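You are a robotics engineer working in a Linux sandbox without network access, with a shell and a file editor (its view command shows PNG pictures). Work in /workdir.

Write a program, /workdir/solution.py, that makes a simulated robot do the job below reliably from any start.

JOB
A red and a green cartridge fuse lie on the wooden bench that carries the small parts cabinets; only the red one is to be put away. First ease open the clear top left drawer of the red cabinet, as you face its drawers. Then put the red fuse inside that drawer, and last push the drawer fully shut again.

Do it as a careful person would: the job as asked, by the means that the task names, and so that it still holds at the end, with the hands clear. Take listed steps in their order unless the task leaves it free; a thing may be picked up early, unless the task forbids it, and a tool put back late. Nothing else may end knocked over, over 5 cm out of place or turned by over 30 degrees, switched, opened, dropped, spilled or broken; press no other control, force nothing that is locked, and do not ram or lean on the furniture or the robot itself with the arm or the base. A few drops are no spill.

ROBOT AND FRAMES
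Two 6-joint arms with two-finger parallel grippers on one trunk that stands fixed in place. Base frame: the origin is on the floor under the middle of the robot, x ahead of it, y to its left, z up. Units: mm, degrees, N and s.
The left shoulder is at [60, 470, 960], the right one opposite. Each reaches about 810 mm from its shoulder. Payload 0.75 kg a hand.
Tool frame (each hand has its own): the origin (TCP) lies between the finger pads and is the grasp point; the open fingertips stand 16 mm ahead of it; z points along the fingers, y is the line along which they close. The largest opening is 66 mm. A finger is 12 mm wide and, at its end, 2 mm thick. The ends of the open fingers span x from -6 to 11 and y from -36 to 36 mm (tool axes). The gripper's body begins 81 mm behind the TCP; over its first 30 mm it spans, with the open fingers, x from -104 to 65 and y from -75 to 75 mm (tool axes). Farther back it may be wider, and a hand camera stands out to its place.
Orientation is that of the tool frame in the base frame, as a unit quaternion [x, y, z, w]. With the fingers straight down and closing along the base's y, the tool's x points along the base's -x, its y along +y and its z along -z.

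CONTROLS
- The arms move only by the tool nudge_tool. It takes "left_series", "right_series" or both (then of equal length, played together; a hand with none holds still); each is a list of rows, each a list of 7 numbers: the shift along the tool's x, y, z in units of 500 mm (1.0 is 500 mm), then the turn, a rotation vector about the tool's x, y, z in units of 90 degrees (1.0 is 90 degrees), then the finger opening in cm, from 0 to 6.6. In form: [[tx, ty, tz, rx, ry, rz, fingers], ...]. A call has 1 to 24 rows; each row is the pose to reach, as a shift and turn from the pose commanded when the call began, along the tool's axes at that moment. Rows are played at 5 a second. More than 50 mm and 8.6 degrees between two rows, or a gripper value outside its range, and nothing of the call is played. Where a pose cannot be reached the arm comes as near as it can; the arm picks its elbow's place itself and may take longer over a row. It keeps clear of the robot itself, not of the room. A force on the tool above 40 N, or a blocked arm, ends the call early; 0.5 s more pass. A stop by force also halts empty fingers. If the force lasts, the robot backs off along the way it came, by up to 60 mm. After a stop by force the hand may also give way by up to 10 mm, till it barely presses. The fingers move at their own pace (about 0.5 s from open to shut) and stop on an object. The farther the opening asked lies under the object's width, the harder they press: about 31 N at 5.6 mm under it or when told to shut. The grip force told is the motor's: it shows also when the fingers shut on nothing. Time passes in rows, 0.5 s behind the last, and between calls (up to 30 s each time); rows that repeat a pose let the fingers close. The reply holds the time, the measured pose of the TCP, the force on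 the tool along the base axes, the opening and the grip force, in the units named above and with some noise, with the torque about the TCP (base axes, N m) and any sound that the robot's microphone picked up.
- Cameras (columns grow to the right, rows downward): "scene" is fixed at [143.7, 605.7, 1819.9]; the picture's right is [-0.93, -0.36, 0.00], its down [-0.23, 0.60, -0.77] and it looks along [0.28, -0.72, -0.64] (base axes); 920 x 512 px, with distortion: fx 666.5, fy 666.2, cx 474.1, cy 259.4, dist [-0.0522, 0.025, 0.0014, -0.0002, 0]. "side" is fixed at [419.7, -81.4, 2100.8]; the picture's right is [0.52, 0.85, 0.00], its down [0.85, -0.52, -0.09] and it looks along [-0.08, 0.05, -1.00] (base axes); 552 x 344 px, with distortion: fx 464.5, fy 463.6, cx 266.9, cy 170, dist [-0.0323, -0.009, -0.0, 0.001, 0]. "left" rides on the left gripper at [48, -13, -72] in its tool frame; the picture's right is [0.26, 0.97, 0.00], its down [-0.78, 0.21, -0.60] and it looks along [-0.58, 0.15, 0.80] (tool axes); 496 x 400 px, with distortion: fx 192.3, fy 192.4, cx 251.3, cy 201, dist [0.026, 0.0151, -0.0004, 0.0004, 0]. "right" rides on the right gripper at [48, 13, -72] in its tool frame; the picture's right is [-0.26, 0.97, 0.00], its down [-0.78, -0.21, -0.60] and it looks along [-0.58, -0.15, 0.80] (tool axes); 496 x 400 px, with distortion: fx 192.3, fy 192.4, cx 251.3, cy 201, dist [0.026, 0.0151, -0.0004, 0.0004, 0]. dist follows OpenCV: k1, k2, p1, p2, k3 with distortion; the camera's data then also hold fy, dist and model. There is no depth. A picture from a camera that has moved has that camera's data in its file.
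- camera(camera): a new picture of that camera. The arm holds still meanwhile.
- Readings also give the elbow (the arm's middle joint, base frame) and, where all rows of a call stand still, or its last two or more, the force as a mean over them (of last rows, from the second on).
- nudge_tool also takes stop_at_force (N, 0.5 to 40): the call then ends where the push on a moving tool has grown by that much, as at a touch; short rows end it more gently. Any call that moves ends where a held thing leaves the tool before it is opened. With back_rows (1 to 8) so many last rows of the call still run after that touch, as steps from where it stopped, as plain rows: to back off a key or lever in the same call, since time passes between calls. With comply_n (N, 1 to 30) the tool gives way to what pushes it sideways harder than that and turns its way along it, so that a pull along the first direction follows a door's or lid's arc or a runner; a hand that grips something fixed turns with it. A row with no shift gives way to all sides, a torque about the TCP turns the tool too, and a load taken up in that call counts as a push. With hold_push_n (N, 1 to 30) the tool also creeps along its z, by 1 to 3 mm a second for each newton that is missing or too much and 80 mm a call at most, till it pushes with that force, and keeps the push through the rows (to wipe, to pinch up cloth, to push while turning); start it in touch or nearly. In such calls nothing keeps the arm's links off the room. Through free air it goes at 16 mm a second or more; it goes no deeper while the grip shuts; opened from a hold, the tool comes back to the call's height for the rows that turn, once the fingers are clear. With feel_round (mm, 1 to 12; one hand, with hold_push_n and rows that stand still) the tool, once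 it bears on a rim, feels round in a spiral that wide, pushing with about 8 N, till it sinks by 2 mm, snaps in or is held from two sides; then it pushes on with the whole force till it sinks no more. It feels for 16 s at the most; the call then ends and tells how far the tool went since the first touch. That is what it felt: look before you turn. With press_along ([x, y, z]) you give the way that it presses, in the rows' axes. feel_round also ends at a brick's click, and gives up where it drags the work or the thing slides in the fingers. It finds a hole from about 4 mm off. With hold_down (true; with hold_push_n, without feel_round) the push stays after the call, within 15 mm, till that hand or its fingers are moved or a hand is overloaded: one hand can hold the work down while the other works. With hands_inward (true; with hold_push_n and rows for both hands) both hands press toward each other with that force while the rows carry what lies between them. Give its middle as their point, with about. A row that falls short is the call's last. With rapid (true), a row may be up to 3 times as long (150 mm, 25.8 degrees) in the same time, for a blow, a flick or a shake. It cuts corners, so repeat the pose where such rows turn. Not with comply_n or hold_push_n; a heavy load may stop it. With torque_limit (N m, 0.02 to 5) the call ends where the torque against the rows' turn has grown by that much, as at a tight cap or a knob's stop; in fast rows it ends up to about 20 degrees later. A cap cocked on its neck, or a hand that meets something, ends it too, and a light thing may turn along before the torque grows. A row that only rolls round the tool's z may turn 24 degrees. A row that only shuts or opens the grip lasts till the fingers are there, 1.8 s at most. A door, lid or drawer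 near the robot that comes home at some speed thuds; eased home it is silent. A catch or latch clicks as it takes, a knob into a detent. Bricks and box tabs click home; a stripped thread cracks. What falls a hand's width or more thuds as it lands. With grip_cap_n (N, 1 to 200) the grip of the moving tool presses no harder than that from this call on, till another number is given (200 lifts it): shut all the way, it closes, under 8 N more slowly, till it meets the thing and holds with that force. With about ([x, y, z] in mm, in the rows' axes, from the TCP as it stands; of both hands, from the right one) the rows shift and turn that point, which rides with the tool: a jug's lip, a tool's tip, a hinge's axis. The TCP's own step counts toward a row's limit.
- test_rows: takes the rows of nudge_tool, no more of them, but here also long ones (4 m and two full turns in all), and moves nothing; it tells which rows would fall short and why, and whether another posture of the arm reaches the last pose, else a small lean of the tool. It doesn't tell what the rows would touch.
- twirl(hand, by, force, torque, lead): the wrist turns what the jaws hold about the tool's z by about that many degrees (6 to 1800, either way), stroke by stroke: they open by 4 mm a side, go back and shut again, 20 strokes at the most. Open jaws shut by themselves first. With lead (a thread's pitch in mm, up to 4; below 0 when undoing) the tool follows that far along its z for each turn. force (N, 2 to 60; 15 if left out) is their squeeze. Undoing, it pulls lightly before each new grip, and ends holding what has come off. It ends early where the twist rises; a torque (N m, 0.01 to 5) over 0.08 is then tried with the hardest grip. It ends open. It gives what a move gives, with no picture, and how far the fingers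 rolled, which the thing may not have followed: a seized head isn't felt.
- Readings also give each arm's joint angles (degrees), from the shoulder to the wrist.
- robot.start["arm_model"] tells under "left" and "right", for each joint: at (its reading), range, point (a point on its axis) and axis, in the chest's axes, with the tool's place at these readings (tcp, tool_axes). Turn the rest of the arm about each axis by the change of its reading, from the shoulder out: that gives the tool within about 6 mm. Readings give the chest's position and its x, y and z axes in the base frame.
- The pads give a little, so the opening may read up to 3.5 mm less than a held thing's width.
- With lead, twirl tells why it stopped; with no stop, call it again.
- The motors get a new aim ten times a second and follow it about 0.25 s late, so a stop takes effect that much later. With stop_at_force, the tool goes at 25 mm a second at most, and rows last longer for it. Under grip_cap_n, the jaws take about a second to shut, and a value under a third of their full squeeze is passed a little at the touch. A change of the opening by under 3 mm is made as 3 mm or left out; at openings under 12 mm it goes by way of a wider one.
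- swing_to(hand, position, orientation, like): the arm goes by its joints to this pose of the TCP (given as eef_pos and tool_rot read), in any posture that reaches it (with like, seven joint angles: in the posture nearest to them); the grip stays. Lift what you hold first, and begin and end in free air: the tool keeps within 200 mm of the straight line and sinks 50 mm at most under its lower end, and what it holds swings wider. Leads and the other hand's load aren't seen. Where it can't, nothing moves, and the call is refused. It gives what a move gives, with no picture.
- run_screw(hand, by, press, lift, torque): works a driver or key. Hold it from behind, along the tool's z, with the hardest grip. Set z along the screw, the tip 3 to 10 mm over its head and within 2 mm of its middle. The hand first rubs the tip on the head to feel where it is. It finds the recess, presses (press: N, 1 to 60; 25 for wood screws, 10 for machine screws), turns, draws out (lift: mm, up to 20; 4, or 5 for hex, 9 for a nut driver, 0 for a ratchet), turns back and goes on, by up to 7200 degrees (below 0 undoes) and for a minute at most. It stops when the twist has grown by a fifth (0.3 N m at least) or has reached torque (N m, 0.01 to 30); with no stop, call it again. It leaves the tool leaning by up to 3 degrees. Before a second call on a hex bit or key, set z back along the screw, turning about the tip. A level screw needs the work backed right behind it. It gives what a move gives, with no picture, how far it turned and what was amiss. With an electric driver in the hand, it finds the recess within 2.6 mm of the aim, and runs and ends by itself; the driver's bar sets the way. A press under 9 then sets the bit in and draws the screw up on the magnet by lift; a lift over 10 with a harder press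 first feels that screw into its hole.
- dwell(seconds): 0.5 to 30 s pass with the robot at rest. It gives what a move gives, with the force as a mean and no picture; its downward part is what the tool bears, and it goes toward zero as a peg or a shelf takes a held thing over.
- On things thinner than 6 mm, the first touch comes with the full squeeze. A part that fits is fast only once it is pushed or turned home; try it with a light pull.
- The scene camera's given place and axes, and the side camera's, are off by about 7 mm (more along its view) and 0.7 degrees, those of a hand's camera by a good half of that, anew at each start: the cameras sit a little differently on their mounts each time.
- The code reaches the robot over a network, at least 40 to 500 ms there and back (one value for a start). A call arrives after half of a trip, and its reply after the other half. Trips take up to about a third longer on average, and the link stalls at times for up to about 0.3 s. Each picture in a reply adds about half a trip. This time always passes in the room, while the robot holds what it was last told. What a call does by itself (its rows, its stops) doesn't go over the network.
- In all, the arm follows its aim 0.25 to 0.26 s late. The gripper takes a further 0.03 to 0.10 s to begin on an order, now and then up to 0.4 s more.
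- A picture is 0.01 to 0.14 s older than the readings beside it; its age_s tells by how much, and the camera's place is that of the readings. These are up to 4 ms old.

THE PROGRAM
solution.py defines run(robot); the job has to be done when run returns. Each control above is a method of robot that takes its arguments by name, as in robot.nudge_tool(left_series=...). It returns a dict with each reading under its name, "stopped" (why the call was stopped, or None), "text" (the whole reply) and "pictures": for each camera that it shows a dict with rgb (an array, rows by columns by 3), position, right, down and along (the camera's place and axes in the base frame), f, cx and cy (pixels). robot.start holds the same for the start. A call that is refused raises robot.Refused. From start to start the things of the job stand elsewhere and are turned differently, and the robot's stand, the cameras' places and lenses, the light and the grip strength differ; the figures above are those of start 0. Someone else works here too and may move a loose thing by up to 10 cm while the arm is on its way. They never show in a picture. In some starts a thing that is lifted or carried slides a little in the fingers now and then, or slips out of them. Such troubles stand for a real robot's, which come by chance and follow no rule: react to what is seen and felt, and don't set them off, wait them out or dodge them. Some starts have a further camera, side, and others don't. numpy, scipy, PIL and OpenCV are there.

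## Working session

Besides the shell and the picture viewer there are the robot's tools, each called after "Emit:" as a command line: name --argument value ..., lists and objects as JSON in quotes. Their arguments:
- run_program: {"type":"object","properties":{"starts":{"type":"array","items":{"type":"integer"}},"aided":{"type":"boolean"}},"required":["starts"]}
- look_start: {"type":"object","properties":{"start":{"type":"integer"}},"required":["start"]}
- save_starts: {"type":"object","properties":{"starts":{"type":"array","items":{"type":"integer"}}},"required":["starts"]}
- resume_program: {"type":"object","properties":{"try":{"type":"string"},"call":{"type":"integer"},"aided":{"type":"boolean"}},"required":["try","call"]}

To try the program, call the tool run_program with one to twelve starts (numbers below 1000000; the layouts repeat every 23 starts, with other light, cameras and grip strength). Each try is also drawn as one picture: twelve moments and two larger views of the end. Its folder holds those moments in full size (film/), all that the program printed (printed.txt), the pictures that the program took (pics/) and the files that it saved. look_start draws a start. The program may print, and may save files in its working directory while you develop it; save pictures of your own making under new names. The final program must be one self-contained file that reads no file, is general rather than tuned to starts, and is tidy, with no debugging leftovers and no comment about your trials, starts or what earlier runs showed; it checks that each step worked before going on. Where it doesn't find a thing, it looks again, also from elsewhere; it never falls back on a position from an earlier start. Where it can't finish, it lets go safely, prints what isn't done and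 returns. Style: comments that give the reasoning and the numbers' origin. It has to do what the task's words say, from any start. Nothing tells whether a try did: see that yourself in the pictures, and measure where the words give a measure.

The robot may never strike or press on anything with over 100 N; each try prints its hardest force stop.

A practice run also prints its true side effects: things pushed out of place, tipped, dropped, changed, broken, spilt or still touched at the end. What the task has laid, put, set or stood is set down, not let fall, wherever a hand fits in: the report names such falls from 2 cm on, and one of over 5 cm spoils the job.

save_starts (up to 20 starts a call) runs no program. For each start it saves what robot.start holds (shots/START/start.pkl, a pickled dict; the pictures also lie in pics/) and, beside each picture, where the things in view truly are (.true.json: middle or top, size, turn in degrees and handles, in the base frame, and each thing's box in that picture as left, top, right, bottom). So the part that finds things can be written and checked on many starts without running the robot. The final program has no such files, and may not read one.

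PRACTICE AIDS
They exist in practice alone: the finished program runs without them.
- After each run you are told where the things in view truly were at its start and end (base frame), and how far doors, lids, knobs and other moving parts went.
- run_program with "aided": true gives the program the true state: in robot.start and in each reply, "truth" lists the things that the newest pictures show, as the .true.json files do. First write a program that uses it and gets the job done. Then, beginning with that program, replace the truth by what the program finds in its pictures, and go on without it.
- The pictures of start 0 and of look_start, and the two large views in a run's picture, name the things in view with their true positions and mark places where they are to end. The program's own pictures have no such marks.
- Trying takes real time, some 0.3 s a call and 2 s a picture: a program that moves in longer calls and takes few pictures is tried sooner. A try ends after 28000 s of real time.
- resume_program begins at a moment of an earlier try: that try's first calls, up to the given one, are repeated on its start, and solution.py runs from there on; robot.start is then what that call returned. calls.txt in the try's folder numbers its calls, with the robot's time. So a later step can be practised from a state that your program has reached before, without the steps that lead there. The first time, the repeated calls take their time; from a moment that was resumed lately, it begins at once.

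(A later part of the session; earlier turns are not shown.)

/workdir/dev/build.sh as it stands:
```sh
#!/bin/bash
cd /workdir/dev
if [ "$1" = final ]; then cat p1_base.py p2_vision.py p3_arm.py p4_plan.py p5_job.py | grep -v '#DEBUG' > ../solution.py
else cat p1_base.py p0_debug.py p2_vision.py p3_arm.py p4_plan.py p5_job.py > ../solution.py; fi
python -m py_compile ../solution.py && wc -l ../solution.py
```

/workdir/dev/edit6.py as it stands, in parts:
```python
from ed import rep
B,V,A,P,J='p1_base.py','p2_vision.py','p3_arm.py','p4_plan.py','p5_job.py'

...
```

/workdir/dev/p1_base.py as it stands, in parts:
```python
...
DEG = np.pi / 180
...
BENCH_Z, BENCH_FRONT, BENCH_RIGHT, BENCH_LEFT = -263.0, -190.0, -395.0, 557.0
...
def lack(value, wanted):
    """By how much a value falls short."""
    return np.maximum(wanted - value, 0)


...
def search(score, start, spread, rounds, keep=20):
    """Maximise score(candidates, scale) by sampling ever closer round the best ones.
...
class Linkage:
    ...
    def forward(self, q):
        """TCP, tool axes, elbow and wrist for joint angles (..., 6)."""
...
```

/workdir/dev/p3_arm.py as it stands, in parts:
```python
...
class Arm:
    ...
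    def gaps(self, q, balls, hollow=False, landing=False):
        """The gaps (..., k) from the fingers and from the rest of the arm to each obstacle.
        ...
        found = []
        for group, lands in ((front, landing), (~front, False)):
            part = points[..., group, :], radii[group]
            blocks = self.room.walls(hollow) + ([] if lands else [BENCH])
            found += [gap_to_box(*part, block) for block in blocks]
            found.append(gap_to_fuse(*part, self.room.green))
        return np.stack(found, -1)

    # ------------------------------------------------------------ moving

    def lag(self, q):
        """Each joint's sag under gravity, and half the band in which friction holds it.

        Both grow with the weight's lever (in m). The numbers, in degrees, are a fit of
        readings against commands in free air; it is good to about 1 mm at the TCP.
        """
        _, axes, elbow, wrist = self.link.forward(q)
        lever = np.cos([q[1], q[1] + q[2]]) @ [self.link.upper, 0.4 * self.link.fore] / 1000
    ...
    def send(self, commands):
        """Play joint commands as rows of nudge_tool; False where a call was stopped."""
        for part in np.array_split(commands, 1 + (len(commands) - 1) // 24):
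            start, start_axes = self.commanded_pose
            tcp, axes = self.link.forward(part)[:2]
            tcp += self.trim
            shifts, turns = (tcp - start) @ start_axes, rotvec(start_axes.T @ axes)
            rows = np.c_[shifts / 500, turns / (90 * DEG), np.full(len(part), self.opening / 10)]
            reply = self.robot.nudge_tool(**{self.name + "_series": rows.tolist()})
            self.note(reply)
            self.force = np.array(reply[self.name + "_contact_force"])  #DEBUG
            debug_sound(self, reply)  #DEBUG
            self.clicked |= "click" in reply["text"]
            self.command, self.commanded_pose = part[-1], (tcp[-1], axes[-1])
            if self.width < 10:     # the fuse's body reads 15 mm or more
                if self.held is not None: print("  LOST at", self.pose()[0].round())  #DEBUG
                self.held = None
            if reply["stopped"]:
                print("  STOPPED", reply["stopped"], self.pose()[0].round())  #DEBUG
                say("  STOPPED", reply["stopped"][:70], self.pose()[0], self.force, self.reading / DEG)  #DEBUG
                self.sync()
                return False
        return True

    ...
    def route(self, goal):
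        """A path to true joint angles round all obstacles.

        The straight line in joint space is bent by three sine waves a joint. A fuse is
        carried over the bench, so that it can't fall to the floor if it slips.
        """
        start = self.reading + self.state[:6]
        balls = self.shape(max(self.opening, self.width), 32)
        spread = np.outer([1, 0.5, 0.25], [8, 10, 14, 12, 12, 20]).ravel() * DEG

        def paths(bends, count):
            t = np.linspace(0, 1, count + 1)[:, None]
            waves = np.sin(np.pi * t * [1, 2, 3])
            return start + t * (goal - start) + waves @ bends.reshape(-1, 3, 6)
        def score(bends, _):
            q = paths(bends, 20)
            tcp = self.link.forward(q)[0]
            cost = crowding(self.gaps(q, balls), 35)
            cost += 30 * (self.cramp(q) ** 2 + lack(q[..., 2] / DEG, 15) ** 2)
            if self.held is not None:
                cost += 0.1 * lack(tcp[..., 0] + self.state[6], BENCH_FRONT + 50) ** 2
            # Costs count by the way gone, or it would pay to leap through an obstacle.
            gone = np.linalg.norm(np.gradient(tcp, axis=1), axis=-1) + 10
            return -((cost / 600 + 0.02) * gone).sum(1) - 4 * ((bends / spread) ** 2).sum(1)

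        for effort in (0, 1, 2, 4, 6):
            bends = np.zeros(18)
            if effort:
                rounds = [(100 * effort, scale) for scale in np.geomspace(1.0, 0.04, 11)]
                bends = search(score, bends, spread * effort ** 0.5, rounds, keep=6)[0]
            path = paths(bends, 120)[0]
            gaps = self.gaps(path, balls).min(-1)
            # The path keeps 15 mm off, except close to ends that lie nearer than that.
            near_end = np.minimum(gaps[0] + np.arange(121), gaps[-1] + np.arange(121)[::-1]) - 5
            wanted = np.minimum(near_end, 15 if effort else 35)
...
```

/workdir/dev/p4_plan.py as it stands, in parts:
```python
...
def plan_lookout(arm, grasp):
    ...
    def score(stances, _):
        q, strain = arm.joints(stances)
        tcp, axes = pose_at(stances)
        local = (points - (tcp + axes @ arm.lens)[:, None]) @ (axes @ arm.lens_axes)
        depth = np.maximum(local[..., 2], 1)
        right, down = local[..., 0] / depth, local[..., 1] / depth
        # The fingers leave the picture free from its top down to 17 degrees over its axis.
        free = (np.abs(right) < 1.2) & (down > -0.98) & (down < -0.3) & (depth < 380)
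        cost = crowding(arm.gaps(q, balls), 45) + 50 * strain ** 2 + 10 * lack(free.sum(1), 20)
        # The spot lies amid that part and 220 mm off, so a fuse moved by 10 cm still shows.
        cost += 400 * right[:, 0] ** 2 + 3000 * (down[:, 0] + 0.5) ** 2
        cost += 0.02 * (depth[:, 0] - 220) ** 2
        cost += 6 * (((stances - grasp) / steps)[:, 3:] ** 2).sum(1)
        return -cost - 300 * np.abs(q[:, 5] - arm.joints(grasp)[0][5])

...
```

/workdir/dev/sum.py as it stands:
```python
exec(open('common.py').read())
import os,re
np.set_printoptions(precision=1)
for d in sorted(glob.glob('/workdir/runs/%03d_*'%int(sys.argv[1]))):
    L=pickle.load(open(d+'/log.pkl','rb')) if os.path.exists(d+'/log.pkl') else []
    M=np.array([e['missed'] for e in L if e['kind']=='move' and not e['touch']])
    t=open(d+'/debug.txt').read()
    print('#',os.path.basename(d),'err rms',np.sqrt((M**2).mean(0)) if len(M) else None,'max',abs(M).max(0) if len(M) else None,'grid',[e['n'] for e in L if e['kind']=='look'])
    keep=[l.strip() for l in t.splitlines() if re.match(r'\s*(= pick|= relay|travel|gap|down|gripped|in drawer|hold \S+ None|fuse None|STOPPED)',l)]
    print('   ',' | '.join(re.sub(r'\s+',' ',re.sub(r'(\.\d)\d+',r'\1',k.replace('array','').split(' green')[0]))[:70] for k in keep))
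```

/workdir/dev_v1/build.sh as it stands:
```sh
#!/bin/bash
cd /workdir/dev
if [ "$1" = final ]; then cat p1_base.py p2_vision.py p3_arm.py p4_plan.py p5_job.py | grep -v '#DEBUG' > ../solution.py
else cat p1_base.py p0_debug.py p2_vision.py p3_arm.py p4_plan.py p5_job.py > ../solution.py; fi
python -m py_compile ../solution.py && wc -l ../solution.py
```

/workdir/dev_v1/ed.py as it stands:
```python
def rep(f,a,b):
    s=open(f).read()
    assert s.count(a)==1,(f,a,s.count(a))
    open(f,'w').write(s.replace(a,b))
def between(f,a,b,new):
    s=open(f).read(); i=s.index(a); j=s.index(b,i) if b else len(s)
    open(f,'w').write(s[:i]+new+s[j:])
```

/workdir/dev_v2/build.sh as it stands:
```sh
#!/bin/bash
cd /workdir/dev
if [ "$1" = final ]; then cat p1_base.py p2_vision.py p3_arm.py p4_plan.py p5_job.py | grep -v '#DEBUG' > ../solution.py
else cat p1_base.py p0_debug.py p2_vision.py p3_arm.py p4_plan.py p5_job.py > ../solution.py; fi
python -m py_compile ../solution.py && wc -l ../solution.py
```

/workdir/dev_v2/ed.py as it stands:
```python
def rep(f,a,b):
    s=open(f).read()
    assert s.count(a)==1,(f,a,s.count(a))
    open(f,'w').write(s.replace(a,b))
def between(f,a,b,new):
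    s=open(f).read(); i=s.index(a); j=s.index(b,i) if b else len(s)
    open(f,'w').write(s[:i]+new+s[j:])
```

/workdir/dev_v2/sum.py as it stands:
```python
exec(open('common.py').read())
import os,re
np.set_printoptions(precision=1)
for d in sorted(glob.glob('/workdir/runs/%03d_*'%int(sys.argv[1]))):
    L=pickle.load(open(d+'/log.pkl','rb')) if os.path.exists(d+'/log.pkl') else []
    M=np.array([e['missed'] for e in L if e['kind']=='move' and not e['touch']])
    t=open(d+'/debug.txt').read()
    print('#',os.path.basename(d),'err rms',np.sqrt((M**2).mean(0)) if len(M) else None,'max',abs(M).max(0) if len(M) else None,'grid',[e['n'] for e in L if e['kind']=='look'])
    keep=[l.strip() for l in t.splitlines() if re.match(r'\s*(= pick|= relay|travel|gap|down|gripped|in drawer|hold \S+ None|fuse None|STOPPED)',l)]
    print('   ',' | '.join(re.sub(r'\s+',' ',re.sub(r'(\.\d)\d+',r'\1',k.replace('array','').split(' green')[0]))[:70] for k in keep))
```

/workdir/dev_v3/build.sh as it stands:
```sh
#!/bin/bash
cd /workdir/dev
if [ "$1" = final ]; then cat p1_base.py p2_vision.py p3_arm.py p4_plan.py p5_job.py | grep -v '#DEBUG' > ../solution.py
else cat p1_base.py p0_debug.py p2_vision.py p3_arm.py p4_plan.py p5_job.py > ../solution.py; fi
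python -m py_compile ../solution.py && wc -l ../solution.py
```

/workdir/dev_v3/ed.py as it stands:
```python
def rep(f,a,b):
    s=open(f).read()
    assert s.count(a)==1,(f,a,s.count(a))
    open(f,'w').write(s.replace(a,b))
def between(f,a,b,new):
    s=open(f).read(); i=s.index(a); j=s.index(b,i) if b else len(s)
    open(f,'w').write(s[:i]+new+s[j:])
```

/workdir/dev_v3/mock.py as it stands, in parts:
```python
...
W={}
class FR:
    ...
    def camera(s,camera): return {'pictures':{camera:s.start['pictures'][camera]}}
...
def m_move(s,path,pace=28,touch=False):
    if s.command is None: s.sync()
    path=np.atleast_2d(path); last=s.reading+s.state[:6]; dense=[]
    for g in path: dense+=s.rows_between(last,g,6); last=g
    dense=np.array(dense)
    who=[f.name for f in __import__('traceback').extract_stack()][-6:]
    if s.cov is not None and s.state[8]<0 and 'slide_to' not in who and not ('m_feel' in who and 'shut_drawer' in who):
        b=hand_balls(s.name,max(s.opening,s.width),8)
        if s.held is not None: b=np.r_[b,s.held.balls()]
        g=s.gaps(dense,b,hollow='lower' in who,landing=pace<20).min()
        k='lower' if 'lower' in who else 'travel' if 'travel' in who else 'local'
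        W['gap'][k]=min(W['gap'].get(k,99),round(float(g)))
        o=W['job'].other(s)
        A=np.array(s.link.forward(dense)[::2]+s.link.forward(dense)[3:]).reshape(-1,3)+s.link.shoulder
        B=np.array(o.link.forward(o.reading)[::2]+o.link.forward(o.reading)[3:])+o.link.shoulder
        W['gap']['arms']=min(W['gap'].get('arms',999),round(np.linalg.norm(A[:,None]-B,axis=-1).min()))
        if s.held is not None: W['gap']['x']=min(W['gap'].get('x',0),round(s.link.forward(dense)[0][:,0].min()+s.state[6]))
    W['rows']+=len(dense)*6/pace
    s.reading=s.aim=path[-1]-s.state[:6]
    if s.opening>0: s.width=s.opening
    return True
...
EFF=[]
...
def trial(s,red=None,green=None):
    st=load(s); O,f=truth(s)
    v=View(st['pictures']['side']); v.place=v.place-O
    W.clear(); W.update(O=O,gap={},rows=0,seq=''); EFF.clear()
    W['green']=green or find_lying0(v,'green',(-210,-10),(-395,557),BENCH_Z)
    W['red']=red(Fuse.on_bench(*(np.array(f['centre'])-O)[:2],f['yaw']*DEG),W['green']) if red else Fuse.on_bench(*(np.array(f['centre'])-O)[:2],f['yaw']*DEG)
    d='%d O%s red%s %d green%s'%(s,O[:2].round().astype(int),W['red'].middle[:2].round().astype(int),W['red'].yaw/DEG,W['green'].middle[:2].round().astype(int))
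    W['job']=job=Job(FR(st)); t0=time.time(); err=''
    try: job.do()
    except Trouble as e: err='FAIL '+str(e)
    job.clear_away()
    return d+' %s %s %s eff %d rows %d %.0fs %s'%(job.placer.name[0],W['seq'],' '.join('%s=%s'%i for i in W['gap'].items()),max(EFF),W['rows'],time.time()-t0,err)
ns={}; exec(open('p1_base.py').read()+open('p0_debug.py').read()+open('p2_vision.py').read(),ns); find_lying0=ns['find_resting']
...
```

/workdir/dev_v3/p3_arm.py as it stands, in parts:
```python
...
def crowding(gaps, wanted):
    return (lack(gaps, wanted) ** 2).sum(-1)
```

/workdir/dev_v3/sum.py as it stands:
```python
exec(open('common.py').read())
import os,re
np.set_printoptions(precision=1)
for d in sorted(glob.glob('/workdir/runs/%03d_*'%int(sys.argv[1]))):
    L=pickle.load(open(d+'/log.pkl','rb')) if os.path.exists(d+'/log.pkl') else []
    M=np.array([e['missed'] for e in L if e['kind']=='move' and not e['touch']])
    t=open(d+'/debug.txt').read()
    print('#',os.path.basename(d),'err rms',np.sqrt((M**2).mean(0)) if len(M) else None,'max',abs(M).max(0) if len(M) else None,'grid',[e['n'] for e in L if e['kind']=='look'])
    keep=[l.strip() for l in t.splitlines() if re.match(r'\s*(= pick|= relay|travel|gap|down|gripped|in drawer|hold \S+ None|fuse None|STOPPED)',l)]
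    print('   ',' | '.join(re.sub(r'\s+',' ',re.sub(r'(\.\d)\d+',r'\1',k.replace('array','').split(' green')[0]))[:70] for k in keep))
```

Emit:
run_program --starts '[1024]'

```text
start 1024: the program ran to its end; ended at 203 s after 78 calls; force stops 0; side effects: none; picture: runs/023_start1024/film.png
truly, at the start (base frame, mm): top left connector cabinet drawer middle [563.0, -5.0, 1108.0], slid to 0.0 (shut 0.0, open 125.0); cartridge fuse middle [414.0, 36.0, 870.0], turned 11.0 degrees; top left terminal cabinet drawer middle [563.0, 445.0, 1108.0], slid to 0.0 (shut 0.0, open 125.0); second left terminal cabinet drawer middle [563.0, 445.0, 1035.0], slid to 0.0 (shut 0.0, open 125.0); top second terminal cabinet drawer middle [563.0, 348.0, 1108.0], slid to 0.0 (shut 0.0, open 125.0); wire nut middle [545.0, 366.0, 1030.0], turned 5.0 degrees; second second terminal cabinet drawer middle [563.0, 348.0, 1035.0], slid to 0.0 (shut 0.0, open 125.0); top right connector cabinet drawer middle [563.0, -296.0, 1108.0], slid to 0.0 (shut 0.0, open 125.0); wire nut middle [562.0, 331.0, 1030.0], turned -2.0 degrees; third left terminal cabinet drawer middle [563.0, 445.0, 962.0], slid to 0.0 (shut 0.0, open 125.0); second right connector cabinet drawer middle [563.0, -296.0, 1035.0], slid to 0.0 (shut 0.0, open 125.0); top third terminal cabinet drawer middle [563.0, 251.0, 1108.0], slid to 0.0 (shut 0.0, open 125.0); third second terminal cabinet drawer middle [563.0, 348.0, 962.0], slid to 0.0 (shut 0.0, open 125.0); second third terminal cabinet drawer middle [563.0, 251.0, 1035.0], slid to 0.0 (shut 0.0, open 125.0); third right connector cabinet drawer middle [563.0, -296.0, 962.0], slid to 0.0 (shut 0.0, open 125.0); bottom left terminal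 cabinet drawer middle [563.0, 445.0, 889.0], slid to 0.0 (shut 0.0, open 125.0)
truly, at the end (base frame, mm): top left connector cabinet drawer middle [563.0, -5.0, 1108.0], slid to -0.0 (shut 0.0, open 125.0); cartridge fuse middle [563.0, 4.0, 1101.0], turned 9.0 degrees; top left terminal cabinet drawer middle [563.0, 445.0, 1108.0], slid to 0.0 (shut 0.0, open 125.0); second left terminal cabinet drawer middle [563.0, 445.0, 1035.0], slid to 0.0 (shut 0.0, open 125.0); top second terminal cabinet drawer middle [563.0, 348.0, 1108.0], slid to 0.0 (shut 0.0, open 125.0); wire nut middle [545.0, 366.0, 1030.0], turned 5.0 degrees; second second terminal cabinet drawer middle [563.0, 348.0, 1035.0], slid to 0.0 (shut 0.0, open 125.0); top right connector cabinet drawer middle [563.0, -296.0, 1108.0], slid to 0.0 (shut 0.0, open 125.0); wire nut middle [562.0, 331.0, 1030.0], turned -2.0 degrees; third left terminal cabinet drawer middle [563.0, 445.0, 962.0], slid to 0.0 (shut 0.0, open 125.0); second right connector cabinet drawer middle [563.0, -296.0, 1035.0], slid to 0.0 (shut 0.0, open 125.0); top third terminal cabinet drawer middle [563.0, 251.0, 1108.0], slid to 0.0 (shut 0.0, open 125.0); third second terminal cabinet drawer middle [563.0, 348.0, 962.0], slid to 0.0 (shut 0.0, open 125.0); second third terminal cabinet drawer middle [563.0, 251.0, 1035.0], slid to 0.0 (shut 0.0, open 125.0); third right connector cabinet drawer middle [563.0, -296.0, 962.0], slid to 0.0 (shut 0.0, open 125.0); bottom left terminal cabinet drawer middle [563.0, 445.0, 889.0], slid to 0.0 (shut 0.0, open 125.0)
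truly, parts that move: top left connector cabinet drawer slides from 0 (shut) to 125 (open) mm: 0 at the start, 0 to 121 on the way, -0 at the end; top left terminal cabinet drawer slides from 0 (shut) to 125 (open) mm: 0 at the start, 0 to 0 on the way, 0 at the end; second left terminal cabinet drawer slides from 0 (shut) to 125 (open) mm: 0 at the start, 0 to 0 on the way, 0 at the end; top second terminal cabinet drawer slides from 0 (shut) to 125 (open) mm: 0 at the start, 0 to 0 on the way, 0 at the end; second second terminal cabinet drawer slides from 0 (shut) to 125 (open) mm: 0 at the start, 0 to 0 on the way, 0 at the end; top right connector cabinet drawer slides from 0 (shut) to 125 (open) mm: 0 at the start, 0 to 0 on the way, 0 at the end; third left terminal cabinet drawer slides from 0 (shut) to 125 (open) mm: 0 at the start, 0 to 0 on the way, 0 at the end; second right connector cabinet drawer slides from 0 (shut) to 125 (open) mm: 0 at the start, 0 to 0 on the way, 0 at the end
  SOUND heard: click [-22.   1.  -4.]
```

```bash
cd /workdir/dev; python sum.py 23 | cut -c1-700; grep route ../runs/023_start1024/debug.txt; cat > ../solution.py <<'E'
def run(robot):
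    for k in ("stopped", "t", "right_eef_pos", "right_gripper_width"):
        print(k, robot.start.get(k))
    print([l for l in robot.start["text"].splitlines() if "heard" in l])
    robot.camera(camera="side"); robot.camera(camera="scene"); robot.camera(camera="right")
E
```

```text
# 023_start1024 err rms [0.4 1.4 3.4] max [1.  2.9 6.7] grid [234, 144, 123, 95, 0, 27, 45, 52, 25, 94, 81, 102, 85, 27, 32]
    travel 2.0 121.2 2.6 | fuse None | = pick right True [ -75.7 37.9 -249.9] [10.7 38. 0. ] | gripped 16.4 [0.2 1.1 1.6] | down [0.5 1.1 0.7] | in drawer (([-48.4, 8.1, -23.3]), 9) [(0.9, 0.7, True)] | gap 1.8 True True
    route 0 gaps 212 41 46 bend 0 dq [  11.5   30.6   14.7  -77.2  -38.7 -219.7] minx -215
    route 1 gaps 35 35 49 bend 5 dq [ -8.2   1.8 -18.6  56.9  -8.6  56.5] minx -199
    route 1 gaps 51 40 42 bend 6 dq [-10.8  14.9   0.1  -1.9 -17.2  -2.8] minx -207
    route 1 gaps 35 25 25 bend 21 dq [ -0.5 -10.  -26.2  -8.4  13.2 -18.6] minx -147
    route 1 gaps 48 34 56 bend 6 dq [ 21.7  -5.4  45.4 -48.   14.4 146.8] minx -200
    route 1 gaps 17 17 48 bend 3 dq [ 3.8 -0.   1.   1.1  3.6  0.4] minx -200
    route 1 gaps 35 29 176 bend 10 dq [-70.5 -49.3  17.4  94.2  38.8 -11.4] minx -191
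```

Emit:
resume_program --try "022_start1024" --call 34

```text
start 1024: the program ran to its end; ended at 94 s after 3 calls; force stops 0; side effects: cartridge fuse on the floor; picture: runs/024_start1024/film.png
truly, at the start (base frame, mm): top left connector cabinet drawer middle [563.0, -5.0, 1108.0], slid to 0.0 (shut 0.0, open 125.0); cartridge fuse middle [414.0, 36.0, 870.0], turned 11.0 degrees; top left terminal cabinet drawer middle [563.0, 445.0, 1108.0], slid to 0.0 (shut 0.0, open 125.0); second left terminal cabinet drawer middle [563.0, 445.0, 1035.0], slid to 0.0 (shut 0.0, open 125.0); top second terminal cabinet drawer middle [563.0, 348.0, 1108.0], slid to 0.0 (shut 0.0, open 125.0); wire nut middle [545.0, 366.0, 1030.0], turned 5.0 degrees; second second terminal cabinet drawer middle [563.0, 348.0, 1035.0], slid to 0.0 (shut 0.0, open 125.0); top right connector cabinet drawer middle [563.0, -296.0, 1108.0], slid to 0.0 (shut 0.0, open 125.0); wire nut middle [562.0, 331.0, 1030.0], turned -2.0 degrees; third left terminal cabinet drawer middle [563.0, 445.0, 962.0], slid to 0.0 (shut 0.0, open 125.0); second right connector cabinet drawer middle [563.0, -296.0, 1035.0], slid to 0.0 (shut 0.0, open 125.0); top third terminal cabinet drawer middle [563.0, 251.0, 1108.0], slid to 0.0 (shut 0.0, open 125.0); third second terminal cabinet drawer middle [563.0, 348.0, 962.0], slid to 0.0 (shut 0.0, open 125.0); second third terminal cabinet drawer middle [563.0, 251.0, 1035.0], slid to 0.0 (shut 0.0, open 125.0); third right connector cabinet drawer middle [563.0, -296.0, 962.0], slid to 0.0 (shut 0.0, open 125.0); bottom left terminal cabinet drawer middle [563.0, 445.0, 889.0], slid to 0.0 (shut 0.0, open 125.0)
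truly, at the end (base frame, mm): top left connector cabinet drawer middle [442.0, -5.0, 1108.0], slid to 120.6 (shut 0.0, open 125.0); cartridge fuse middle [139.0, 47.0, 10.0], turned -35.0 degrees; top left connector cabinet drawer inside top [444.0, -5.0, 1091.0], turned -90.0 degrees; top right terminal cabinet drawer middle [563.0, 154.0, 1108.0], slid to 0.0 (shut 0.0, open 125.0); second right terminal cabinet drawer middle [563.0, 154.0, 1035.0], slid to 0.0 (shut 0.0, open 125.0); cartridge fuse middle [390.0, 163.0, 870.0], turned -180.0 degrees; second left connector cabinet drawer middle [563.0, -5.0, 1035.0], slid to 0.0 (shut 0.0, open 125.0); top third terminal cabinet drawer middle [563.0, 251.0, 1108.0], slid to 0.0 (shut 0.0, open 125.0); third right terminal cabinet drawer middle [563.0, 154.0, 962.0], slid to 0.0 (shut 0.0, open 125.0); second third terminal cabinet drawer middle [563.0, 251.0, 1035.0], slid to 0.0 (shut 0.0, open 125.0); wire nut middle [564.0, 268.0, 1103.0], turned -1.0 degrees; top left terminal cabinet drawer middle [563.0, 445.0, 1108.0], slid to 0.0 (shut 0.0, open 125.0); wire nut middle [563.0, 268.0, 1030.0], turned 1.0 degrees; third left connector cabinet drawer middle [563.0, -5.0, 962.0], slid to 0.0 (shut 0.0, open 125.0); third third terminal cabinet drawer middle [563.0, 251.0, 962.0], slid to 0.0 (shut 0.0, open 125.0); second left terminal cabinet drawer middle [563.0, 445.0, 1035.0], slid to 0.0 (shut 0.0, open 125.0)
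truly, parts that move: top left connector cabinet drawer slides from 0 (shut) to 125 (open) mm: 0 at the start, 0 to 120.6 on the way, 120.6 at the end; top left terminal cabinet drawer slides from 0 (shut) to 125 (open) mm: 0 at the start, 0 to 0 on the way, 0 at the end; second left terminal cabinet drawer slides from 0 (shut) to 125 (open) mm: 0 at the start, 0 to 0 on the way, 0 at the end; top second terminal cabinet drawer slides from 0 (shut) to 125 (open) mm: 0 at the start, 0 to 0 on the way, 0 at the end; second second terminal cabinet drawer slides from 0 (shut) to 125 (open) mm: 0 at the start, 0 to 0 on the way, 0 at the end; top right connector cabinet drawer slides from 0 (shut) to 125 (open) mm: 0 at the start, 0 to 0 on the way, 0 at the end; third left terminal cabinet drawer slides from 0 (shut) to 125 (open) mm: 0 at the start, 0 to 0 on the way, 0 at the end; second right connector cabinet drawer slides from 0 (shut) to 125 (open) mm: 0 at the start, 0 to 0 on the way, 0 at the end
stopped stopped in row 14 (right hand): the held thing left the tool; the commanded pose is now the measured one
t 92.4
right_eef_pos [357.0, 112.9, 1107.5]
right_gripper_width 0.0
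['heard: thud']
```

```bash
cd /workdir/dev; ./build.sh; for d in ../runs/01[2-9]_* ../runs/02[01]_*; do [ -f $d/debug.txt ] && python - $d <<'E'
import sys,re
t=open(sys.argv[1]+'/debug.txt').read().splitlines()
for i,l in enumerate(t):
    if 'TEST drop' in l or 'held thing left' in l:
        nxt=[x for x in t[i:] if re.match(r'\s*fuse \(',x)]
        print(sys.argv[1][8:], re.search(r'\[[^\]]*\]',l).group(0), 'drop' if 'TEST' in l else 'slip','->', re.sub(r'array|\s+',' ',nxt[0])[:90] if nxt else None)
E
done
```

```text
1652 ../solution.py
012_start2 [-140.6 -109.2 -206.9] slip ->  fuse ( ([-127.2, -102. , -259.3]), 25) [(0.57, 0.22, True)] green [-104.5 88.3 -254.4]
013_start134 [-102.2  284.3 -200.3] slip ->  fuse ( ([ -98.3, 294.2, -250.6]), 81) [(0.66, 0.3, True)] green [-102.2 420.9 -256.9]
015_start237 [-154.3  117.8 -196.1] slip ->  fuse ( ([-168. , 145. , -254.3]), 89) [(0.97, 0.66, True)] green [ -34.3 268.2 -252.7]
015_start239 [-144.6  124.8  -38. ] slip ->  fuse ( ([ -43.7, 105.7, -255. ]), 90) [(0.96, 0.85, True)] green [ -93.5 167.6 -253.6]
015_start239 [-112.5  114.3  -37.1] slip ->  fuse ( ([ -16.7, 47.4, -252. ]), 23) [(0.66, 0.37, True)] green [-101.1 158.9 -255.2]
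017_start0 [-134.1   27.  -196.5] slip ->  fuse ( ([-138.5, 54.5, -253.3]), 33, 1.04) green [-121.8 239.7 -254.9]
017_start0 [-150.8  107.9  -54.4] drop ->  fuse ( ([-183.1, 150.7, -255.8]), 164, 0.69) green [-122.4 239.4 -255.8]
017_start17 [-139.3  -49.1 -200.4] slip ->  fuse ( ([-123.7, -76.7, -250.1]), 168, 1.02) green [ -70.5 177.8 -253.9]
017_start17 [-137.2  -39.8 -200. ] slip ->  fuse ( ([-121. , -73.7, -253. ]), 162, 1.07) green [ -70.9 177.7 -253.3]
017_start17 [-137.1 -151.1  -97.7] drop ->  fuse ( ([-105.6, -170.3, -253.4]), 141, 0.94) green [ -71.7 178.4 -254.6]
017_start2 [-110.8  -13.  -198.8] slip ->  fuse ( ([ -95.2, 3.8, -254.7]), 19, 1.03) green [ -99.5 90.9 -256.7]
017_start2 [-135.4  161.4  -34.4] drop ->  fuse ( ([ -85.4, 144.1, -256.5]), 56, 0.95) green [-102.4 92.1 -256.1]
017_start21 [ -86.8 -123.2  -31.8] drop ->  fuse ( ([-100.5, -117.5, -254.4]), 15, 0.94) green [ -88.8 109.2 -254.7]
017_start5 [ -87.7  318.3 -197. ] slip ->  fuse ( ([ -58.8, 312. , -255.2]), 52, 1.04) green [-103.4 454.5 -254.3]
017_start5 [ -73.5  302.6 -199.7] slip ->  fuse ( ([ -65.3, 310.9, -255.7]), 56, 1.06) green [-101. 456. -255.7]
017_start5 [ -83.5  288.1 -195.4] slip ->  fuse ( ([ -84.3, 303.6, -254.3]), 71, 1.13) green [-103.4 454.6 -254. ]
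017_start5 [-78.2 192.8  30.2] drop ->  fuse ( ([-140.8, 267.2, -254.6]), 170, 0.98) green [-115.1 465.3 -256.7]
017_start6 [-150.3   86.6  -13.8] drop ->  fuse ( ([-148.7, 68.9, -254.1]), -5, 1.02) green [ -98.8 131.1 -254.3]
017_start7 [-114.5  215.6 -109.4] drop ->  fuse ( ([ -57.8, 238.7, -252.7]), 26, 0.86) green [ -40.8 282.2 -253.3]
017_start9 [-148.1 -108.8    3.6] drop ->  fuse ( ([-164.7, -89.3, -255.9]), 149, 1.13) green [-102.2 158.3 -254. ]
020_start465 [-111.4  316.1 -163.1] slip ->  fuse ( ([-134.3, 352.4, -253.7]), 115, 0.94) green [-121.1 477. -255. ]
021_start473 [-141.2   92.2 -133.7] slip ->  fuse ( ([-110.5, 144.4, -255.1]), 138, 1.03) green [ -94.8 398.8 -254.4]
```

```bash
cd /workdir/dev; python - <<'E'
from ed import rep
rep('mock.py','''        if s.held is not None: W['gap']['x']=''','''        if s.held is not None:
            from scipy.stats import norm
            t,a=s.link.forward(dense)[:2]; m=t+s.state[6:]+a@s.held.middle; h=m[:,2]-BENCH_Z-10; sg=.22*np.maximum(h,0)+5
            over=(abs(m[:,1])<42)&(m[:,0]>-120)&(m[:,2]>-30)
            off=norm.cdf(-(m[:,0]-BENCH_FRONT)/sg)*~over
            gr=np.exp(-((m[:,:2]-W['green'].middle[:2])**2).sum(1)/2/(sg**2+900))*900/(sg**2+900)*~over*(h>60)
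            W['risk']=W.get('risk',0)+np.array([off.sum(),gr.sum(),len(off)])*6/pace/5
        if s.held is not None: W['gap']['x']=''')
rep('mock.py',"""    return d+' %s %s""","""    d+=' risk %.2f %.2f %.1f'%tuple(W.get('risk',[0,0,0]))
    return d+' %s %s""")
E
cat > risk.sh <<'E'
#!/bin/bash
python mock.py 0 ${1:-23} > m1.txt 2>&1 &
python mock.py 23 $((23+${1:-23})) > m2.txt 2>&1; wait
cat m1.txt m2.txt | python -c "
import sys,re,numpy as np
L=sys.stdin.read().splitlines()
R=np.array([[float(x) for x in re.search(r'risk (\S+) (\S+) (\S+)',l).groups()] for l in L if 'risk' in l])
g=lambda k:np.array([float(re.search(k+r'=(\S+)',l).group(1)) for l in L if k+'=' in l])
print(len(R),'mean off/green/time',R.mean(0).round(3),'max',R.max(0),'travel min',g('travel').min(),'median',np.median(g('travel')),'x',np.median(g(' x')),g(' x').min(),'secs',np.mean([float(re.search(r' (\d+)s',l).group(1)) for l in L if 'risk' in l]))
print([l for l in L if 'FAIL' in l or 'risk' not in l])"
E
chmod +x risk.sh; ./risk.sh
```

```text
46 mean off/green/time [ 0.781  0.202 16.259] max [ 1.85  1.52 29.7 ] travel min 15.0 median 17.0 x -153.0 -216.0 secs 2.5217391304347827
[]
```

```bash
cd /workdir/dev; python - <<'E'
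from ed import rep
A,P='p3_arm.py','p4_plan.py'
rep(A,'''    # ------------------------------------------------------------ moving
''','''    def exposure(self, q):
        """The cost of carrying the fuse where a fall could take it off the bench or onto
        the green one. It bounces aside by up to about half the height of its fall."""
        if self.held is None:
            return 0.0
        tcp, axes = self.link.forward(q)[:2]
        middle = tcp + self.state[6:] + axes @ self.held.middle
        # Over 120 mm inside the edge, the fuse's end would be at the drawers' tabs.
        bounce = np.minimum(20 + (middle[..., 2] - BENCH_Z) / 2, 120)
        cost = 0.3 * lack(middle[..., 0] - BENCH_FRONT, bounce) ** 2
        if self.room.green is not None:
            apart = np.linalg.norm((middle - self.room.green.middle)[..., :2], axis=-1)
            cost += 0.05 * lack(apart, bounce) ** 2
        return cost

    # ------------------------------------------------------------ moving
''')
rep(A,'''        The straight line in joint space is bent by three sine waves a joint. A fuse is
        carried over the bench, so that it can't fall to the floor if it slips.
''','''        The straight line in joint space is bent by three sine waves a joint. With a fuse
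        in the hand, the first free path won't do: it is searched harder for a safe one.
''')
rep(A,'''            cost = crowding(self.gaps(q, balls), 35)
''','''            cost = crowding(self.gaps(q, balls), 35) + self.exposure(q)
''')
rep(A,'''            if self.held is not None:
                cost += 0.1 * lack(tcp[..., 0] + self.state[6], BENCH_FRONT + 50) ** 2
''','')
rep(A,'''        for effort in (0, 1, 2, 4, 6):
''','''        for effort in (0, 1, 2, 4, 6) if self.held is None else (3, 4, 6, 6):
''')
rep(P,'''        cost = crowding(arm.gaps(q, balls), 45) + 50 * strain ** 2 + 10 * lack(free.sum(1), 20)
''','''        cost = crowding(arm.gaps(q, balls), 45) + arm.exposure(q) + 50 * strain ** 2
        cost += 10 * lack(free.sum(1), 20)
''')
E
./risk.sh; cut -c1-170 m1.txt
```

```text
46 mean off/green/time [ 0.227  0.043 17.63 ] max [ 0.64  0.76 29.6 ] travel min 15.0 median 16.5 x -141.5 -172.0 secs 3.0869565217391304
[]
0 0 O[540 -55] red[-120   32] -157 green[-106  236] risk 0.18 0.00 12.8 r r(75) D4(23) travel=15 arms=515 local=14 x=-134 lower=4 eff 3 rows 354 2s 
1 1 O[540 -55] red[-104  219] 145 green[-94 302] risk 0.13 0.00 20.9 r l(74)>r(68) D4(23) travel=16 arms=504 local=14 x=-127 lower=4 eff 3 rows 557 5s 
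2 2 O[540 -55] red[-92  -7] -166 green[-100   92] risk 0.14 0.01 11.6 r r(76) D4(23) travel=16 arms=526 local=14 x=-107 lower=4 eff 3 rows 351 2s 
3 3 O[490  -5] red[-141  178] 104 green[-99 375] risk 0.16 0.00 20.8 r l(72)>r(43) D9(21) travel=17 arms=435 local=14 x=-143 lower=3 eff 3 rows 564 4s 
4 4 O[490  -5] red[-150  -55] 25 green[-99 155] risk 0.22 0.00 11.6 r r(95) D8(20) travel=17 arms=460 local=14 x=-163 lower=3 eff 3 rows 338 2s 
5 5 O[ 540 -255] red[-78 332] 77 green[-96 456] risk 0.32 0.01 20.5 r r(47) D2(73) travel=17 arms=487 local=12 x=-91 lower=4 eff 3 rows 456 2s 
6 6 O[540 -55] red[-54 -27] 158 green[-99 135] risk 0.25 0.01 13.5 r r(54) D5(22) travel=17 arms=462 local=13 x=-96 lower=4 eff 3 rows 361 2s 
7 7 O[540  -5] red[-146  133] 64 green[-39 283] risk 0.21 0.00 20.0 r r(44) D14(16) travel=20 arms=436 local=14 x=-152 lower=0 eff 3 rows 356 2s 
8 8 O[490  -5] red[-146  356] 29 green[-103  405] risk 0.16 0.00 26.2 r l(112)>r(41) D8(20) travel=18 arms=308 local=8 x=-146 lower=4 eff 3 rows 590 5s 
9 9 O[540  -5] red[-125   -1] -22 green[-105  151] risk 0.19 0.00 13.1 r r(38) D14(16) travel=18 arms=429 local=14 x=-139 lower=0 eff 3 rows 288 2s 
10 10 O[490  -5] red[-117   30] 70 green[-107  207] risk 0.29 0.00 20.5 r r(76) D8(20) travel=16 arms=474 local=14 x=-124 lower=3 eff 3 rows 463 3s 
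11 11 O[490 -55] red[-166  224] -54 green[-90 398] risk 0.19 0.01 19.2 r l(69)>r(47) D2(34) travel=18 arms=345 local=14 x=-162 lower=4 eff 3 rows 551 5s 
12 12 O[490  -5] red[-76  41] 11 green[-97 177] risk 0.11 0.00 10.8 r r(52) D9(21) travel=16 arms=426 local=14 x=-119 lower=3 eff 3 rows 349 2s 
13 13 O[490  -5] red[-88 167] 170 green[-95 407] risk 0.16 0.00 17.3 r l(87)>r(35) D7(20) travel=18 arms=295 local=14 x=-145 lower=3 eff 3 rows 564 4s 
14 14 O[540  45] red[-59 -57] -73 green[-100  114] risk 0.24 0.56 29.6 l l(70)>l(117) D6(22) travel=16 arms=488 local=14 x=-130 lower=3 eff 3 rows 459 4s 
15 15 O[540 -55] red[-144   27] 72 green[-104  235] risk 0.36 0.00 19.9 r r(83) D4(23) travel=15 arms=512 local=14 x=-149 lower=4 eff 3 rows 452 3s 
16 16 O[ 540 -105] red[-100   29] 41 green[-49 270] risk 0.10 0.00 12.5 r r(88) D2(38) travel=19 arms=562 local=14 x=-136 lower=4 eff 3 rows 353 2s 
17 17 O[590 -55] red[-126  -55] -14 green[-94 194] risk 0.16 0.00 11.2 r r(71) D14(18) travel=19 arms=516 local=14 x=-140 lower=3 eff 3 rows 346 2s 
18 18 O[540 -55] red[-136   83] 154 green[-89 179] risk 0.11 0.20 13.5 r r(25) D3(23) travel=15 arms=401 local=14 x=-151 lower=4 eff 3 rows 355 3s 
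19 19 O[590 -55] red[-172  247] 93 green[-99 414] risk 0.25 0.00 21.0 r l(56)>r(48) D13(18) travel=19 arms=444 local=14 x=-172 lower=3 eff 3 rows 561 4s 
20 20 O[490  -5] red[-106  -22] -1 green[-101  130] risk 0.16 0.01 12.5 r r(69) D8(20) travel=16 arms=466 local=14 x=-121 lower=3 eff 3 rows 352 2s 
21 21 O[540 -55] red[-136 -105] -130 green[-95 109] risk 0.19 0.04 20.3 r r(107) D4(23) travel=15 arms=515 local=14 x=-145 lower=4 eff 3 rows 455 2s 
22 22 O[540 -55] red[-44 105] 56 green[-112  243] risk 0.24 0.00 25.4 r r(53)>r(90) D5(24) travel=15 arms=447 local=12 x=-147 lower=4 eff 3 rows 514 4s 
```

```bash
cd /workdir/dev; cat > t17.py <<'E'
import sys
a=sys.argv[1:]; sys.argv=['x']; __name__='m'
exec(open('mock.py').read())
np.set_printoptions(precision=0,suppress=True,linewidth=220)
def debug_route(arm,effort,gaps,bends,path):
    EFF.append(effort)
    if arm.held is not None and len(path):
        t,ax=arm.link.forward(path[::10])[:2]; m=t+arm.state[6:]+ax@arm.held.middle
        if np.ptp(m[:,2])>150: print(np.c_[m,gaps[::10],path[::10,2]/DEG,np.degrees(np.arcsin((ax@arm.held.axis)[:,2]))].T)
for s in a: print(trial(int(s)))
E
python t17.py 0 7 9 12 14 15
```

```text
[[-136.6 -126.4 -121.8 -111.   -93.7  -78.1  -68.6  -63.1  -58.6  -54.6  -52.7  -54.9  -61.7]
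 [  25.   -64.5 -134.9 -173.5 -182.2 -171.9 -151.8 -124.7  -92.2  -58.9  -30.2   -9.2    4.7]
 [-200.  -209.2 -194.7 -152.3  -85.9   -7.4   65.5  119.1  147.9  151.2  132.1   98.4   60. ]
 [  48.3   41.    55.5   52.4   38.1   25.3   44.5   87.1  108.3  103.6   83.7   51.7   15.2]
 [  76.5   84.2   88.8   88.3   82.2   71.7   58.9   46.3   35.9   28.8   25.2   24.4   25.1]
 [   0.     4.7    3.2   -2.1   -7.3  -10.7  -13.2  -15.9  -18.8  -20.3  -19.2  -16.1  -12.9]]
0 O[540 -55] red[-120   32] -157 green[-106  236] risk 0.18 0.00 12.8 r r(75) D4(23) travel=15 arms=515 local=14 x=-134 lower=4 eff 3 rows 354 2s 
[[-152.7 -123.2 -108.  -100.2  -89.9  -75.6  -64.8  -61.4  -56.3  -39.1  -14.3  -10.   -62.9]
 [ 114.3   37.5  -38.3 -107.9 -171.4 -232.8 -293.8 -343.2 -363.9 -344.5 -275.2 -150.7    7.4]
 [-200.6 -209.5 -202.5 -175.8 -126.7  -57.6   19.9   90.2  143.2  172.2  170.2  134.2   70.3]
 [  39.2   34.6   31.2   31.4   58.2   46.7   34.5   67.   110.1  127.9  123.2   86.    20.4]
 [  49.6   63.2   75.7   85.6   90.9   89.8   81.8   68.4   52.7   38.7   29.5   25.6   25.4]
 [   0.1  -11.8  -33.5  -60.8  -84.5  -58.9  -34.1  -16.3   -5.2    2.9   10.2   16.5   21.7]]
7 O[540  -5] red[-146  133] 64 green[-39 283] risk 0.31 0.00 21.0 r r(44) D14(17) travel=20 arms=436 local=14 x=-152 lower=0 eff 3 rows 358 2s 
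[[-141.8 -118.3 -109.5 -101.   -88.3  -76.6  -71.5  -70.2  -66.4  -60.3  -56.8  -58.5  -64.8]
 [   6.  -106.4 -184.5 -218.1 -217.7 -198.2 -171.4 -141.3 -107.3  -72.5  -41.5  -15.4    7.5]
 [-200.  -197.9 -164.7 -112.9  -47.6   28.8  103.2  152.8  163.7  142.4  110.2   85.4   70. ]
 [  52.6   49.5   50.    35.2   32.1   37.    75.7  121.2  126.4   95.6   60.3   34.4   18.2]
 [  34.6   51.6   62.6   64.6   58.3   47.9   38.3   32.8   31.8   32.9   33.    30.2   25.1]
 [   0.     9.2   14.9   17.1   16.6   14.9   14.5   15.8   17.7   19.7   21.6   23.6   25. ]]
9 O[540  -5] red[-125   -1] -22 green[-105  151] risk 0.25 0.01 12.7 r r(39) D14(16) travel=18 arms=430 local=14 x=-139 lower=1 eff 3 rows 286 2s 
[[ -93.8  -92.7  -98.6 -103.4 -102.7  -96.7  -87.2  -76.7  -68.   -61.4  -55.6  -54.1  -65. ]
 [  37.6  -40.6 -107.5 -154.2 -179.2 -188.1 -189.1 -187.  -178.9 -158.3 -120.1  -63.1    5.2]
 [-200.  -212.4 -204.4 -178.6 -140.4  -93.4  -39.2   19.    73.9  113.5  125.6  106.    63.4]
 [  32.4   31.    39.    46.1   40.6   36.3   32.1   29.9   46.7   76.9   87.8   63.7   15.8]
 [  53.    59.9   67.2   74.2   79.3   80.5   76.5   67.6   55.6   43.7   34.5   28.8   25.7]
 [  -0.    -2.3    2.    10.1   17.2   20.4   19.3   15.2   10.9    9.6   11.3   14.2   17.5]]
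12 O[490  -5] red[-76  41] 11 green[-97 177] risk 0.14 0.00 11.6 r r(52) D7(20) travel=16 arms=461 local=14 x=-101 lower=3 eff 3 rows 346 2s 
[[-116.5 -121.5 -121.3 -106.4  -79.9  -52.4  -29.3   -7.5   13.4   23.5   12.9  -18.1  -62.6]
 [   9.2   87.4  152.4  194.8  216.5  222.6  214.2  187.5  139.8   78.5   23.2   -5.5   -4.5]
 [-200.  -203.4 -184.4 -134.5  -53.7   46.5  141.9  205.4  221.6  194.3  143.3   93.6   61.6]
 [  35.6   37.5   35.8   35.2   39.2   29.7   64.5  132.3  140.   106.2   76.8   45.9   15.7]
 [  82.4   90.4   95.2   94.8   88.9   78.8   66.8   55.3   45.7   38.4   33.1   28.9   25.3]
 [   0.   -13.5  -28.8  -44.1  -62.5  -84.8  -69.9  -48.2  -30.4  -14.7    0.7   13.1   14.7]]
14 O[540  45] red[-59 -57] -73 green[-100  114] risk 0.19 0.77 25.3 l r(33)>l(80) D6(23) travel=16 arms=413 local=14 x=-153 lower=4 eff 3 rows 505 5s 
[[-149.7 -146.6 -133.  -103.   -68.2  -47.   -41.5  -38.9  -32.1  -26.6  -29.4  -41.9  -61.5]
 [  10.1  -46.6  -86.4 -105.9 -116.6 -129.  -138.7 -133.7 -109.6  -74.9  -41.7  -16.7    1.4]
 [-199.9 -200.2 -175.  -111.8  -11.7  101.5  191.1  233.6  228.3  190.7  142.    97.4   60.2]
 [  39.8   36.5   36.8   31.9   38.    42.3  115.7  164.7  167.7  140.5   94.6   49.3   14.9]
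 [  84.8   93.    96.7   93.5   83.6   69.8   55.9   44.9   37.8   33.8   31.2   28.5   25.4]
 [   0.   -12.8  -31.5  -51.   -70.3  -81.8  -64.2  -40.5  -15.4    5.9   17.4   18.5   13.7]]
15 O[540 -55] red[-144   27] 72 green[-104  235] risk 0.50 0.00 20.0 r r(83) D4(22) travel=15 arms=527 local=14 x=-149 lower=4 eff 3 rows 458 2s 
```

```bash
cd /workdir/dev && ls && cat build.sh && cat risk.sh && wc -l p*.py
```

```text
an1.py
an2.py
an3.py
an4.py
an5.py
build.sh
common.py
e1.py
e10.py
e11.py
e12.py
e13.py
e14.py
e15.py
e16.py
e17.py
e18.py
e2.py
e3.py
e4.py
ed.py
edit6.py
kin.py
lib0.py
m1.txt
m2.txt
mock.py
p0_debug.py
p1_base.py
p2_vision.py
p3_arm.py
p4_plan.py
p5_job.py
risk.sh
show.py
show2.py
show3.py
sum.py
t1.py
t10.py
t11.py
t12.py
t13.py
t14.py
t15.py
t16.py
t17.py
t2.py
t3.py
t4.py
t5.py
t6.py
t7.py
t8.py
t9.py
vis0.py
x1.py
#!/bin/bash
cd /workdir/dev
if [ "$1" = final ]; then cat p1_base.py p2_vision.py p3_arm.py p4_plan.py p5_job.py | grep -v '#DEBUG' > ../solution.py
else cat p1_base.py p0_debug.py p2_vision.py p3_arm.py p4_plan.py p5_job.py > ../solution.py; fi
python -m py_compile ../solution.py && wc -l ../solution.py
#!/bin/bash
python mock.py 0 ${1:-23} > m1.txt 2>&1 &
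python mock.py 23 $((23+${1:-23})) > m2.txt 2>&1; wait
cat m1.txt m2.txt | python -c "
import sys,re,numpy as np
L=sys.stdin.read().splitlines()
R=np.array([[float(x) for x in re.search(r'risk (\S+) (\S+) (\S+)',l).groups()] for l in L if 'risk' in l])
g=lambda k:np.array([float(re.search(k+r'=(\S+)',l).group(1)) for l in L if k+'=' in l])
print(len(R),'mean off/green/time',R.mean(0).round(3),'max',R.max(0),'travel min',g('travel').min(),'median',np.median(g('travel')),'x',np.median(g(' x')),g(' x').min(),'secs',np.mean([float(re.search(r' (\d+)s',l).group(1)) for l in L if 'risk' in l]))
print([l for l in L if 'FAIL' in l or 'risk' not in l])"
   59 p0_debug.py
  270 p1_base.py
  325 p2_vision.py
  399 p3_arm.py
  214 p4_plan.py
  399 p5_job.py
 1666 total
```

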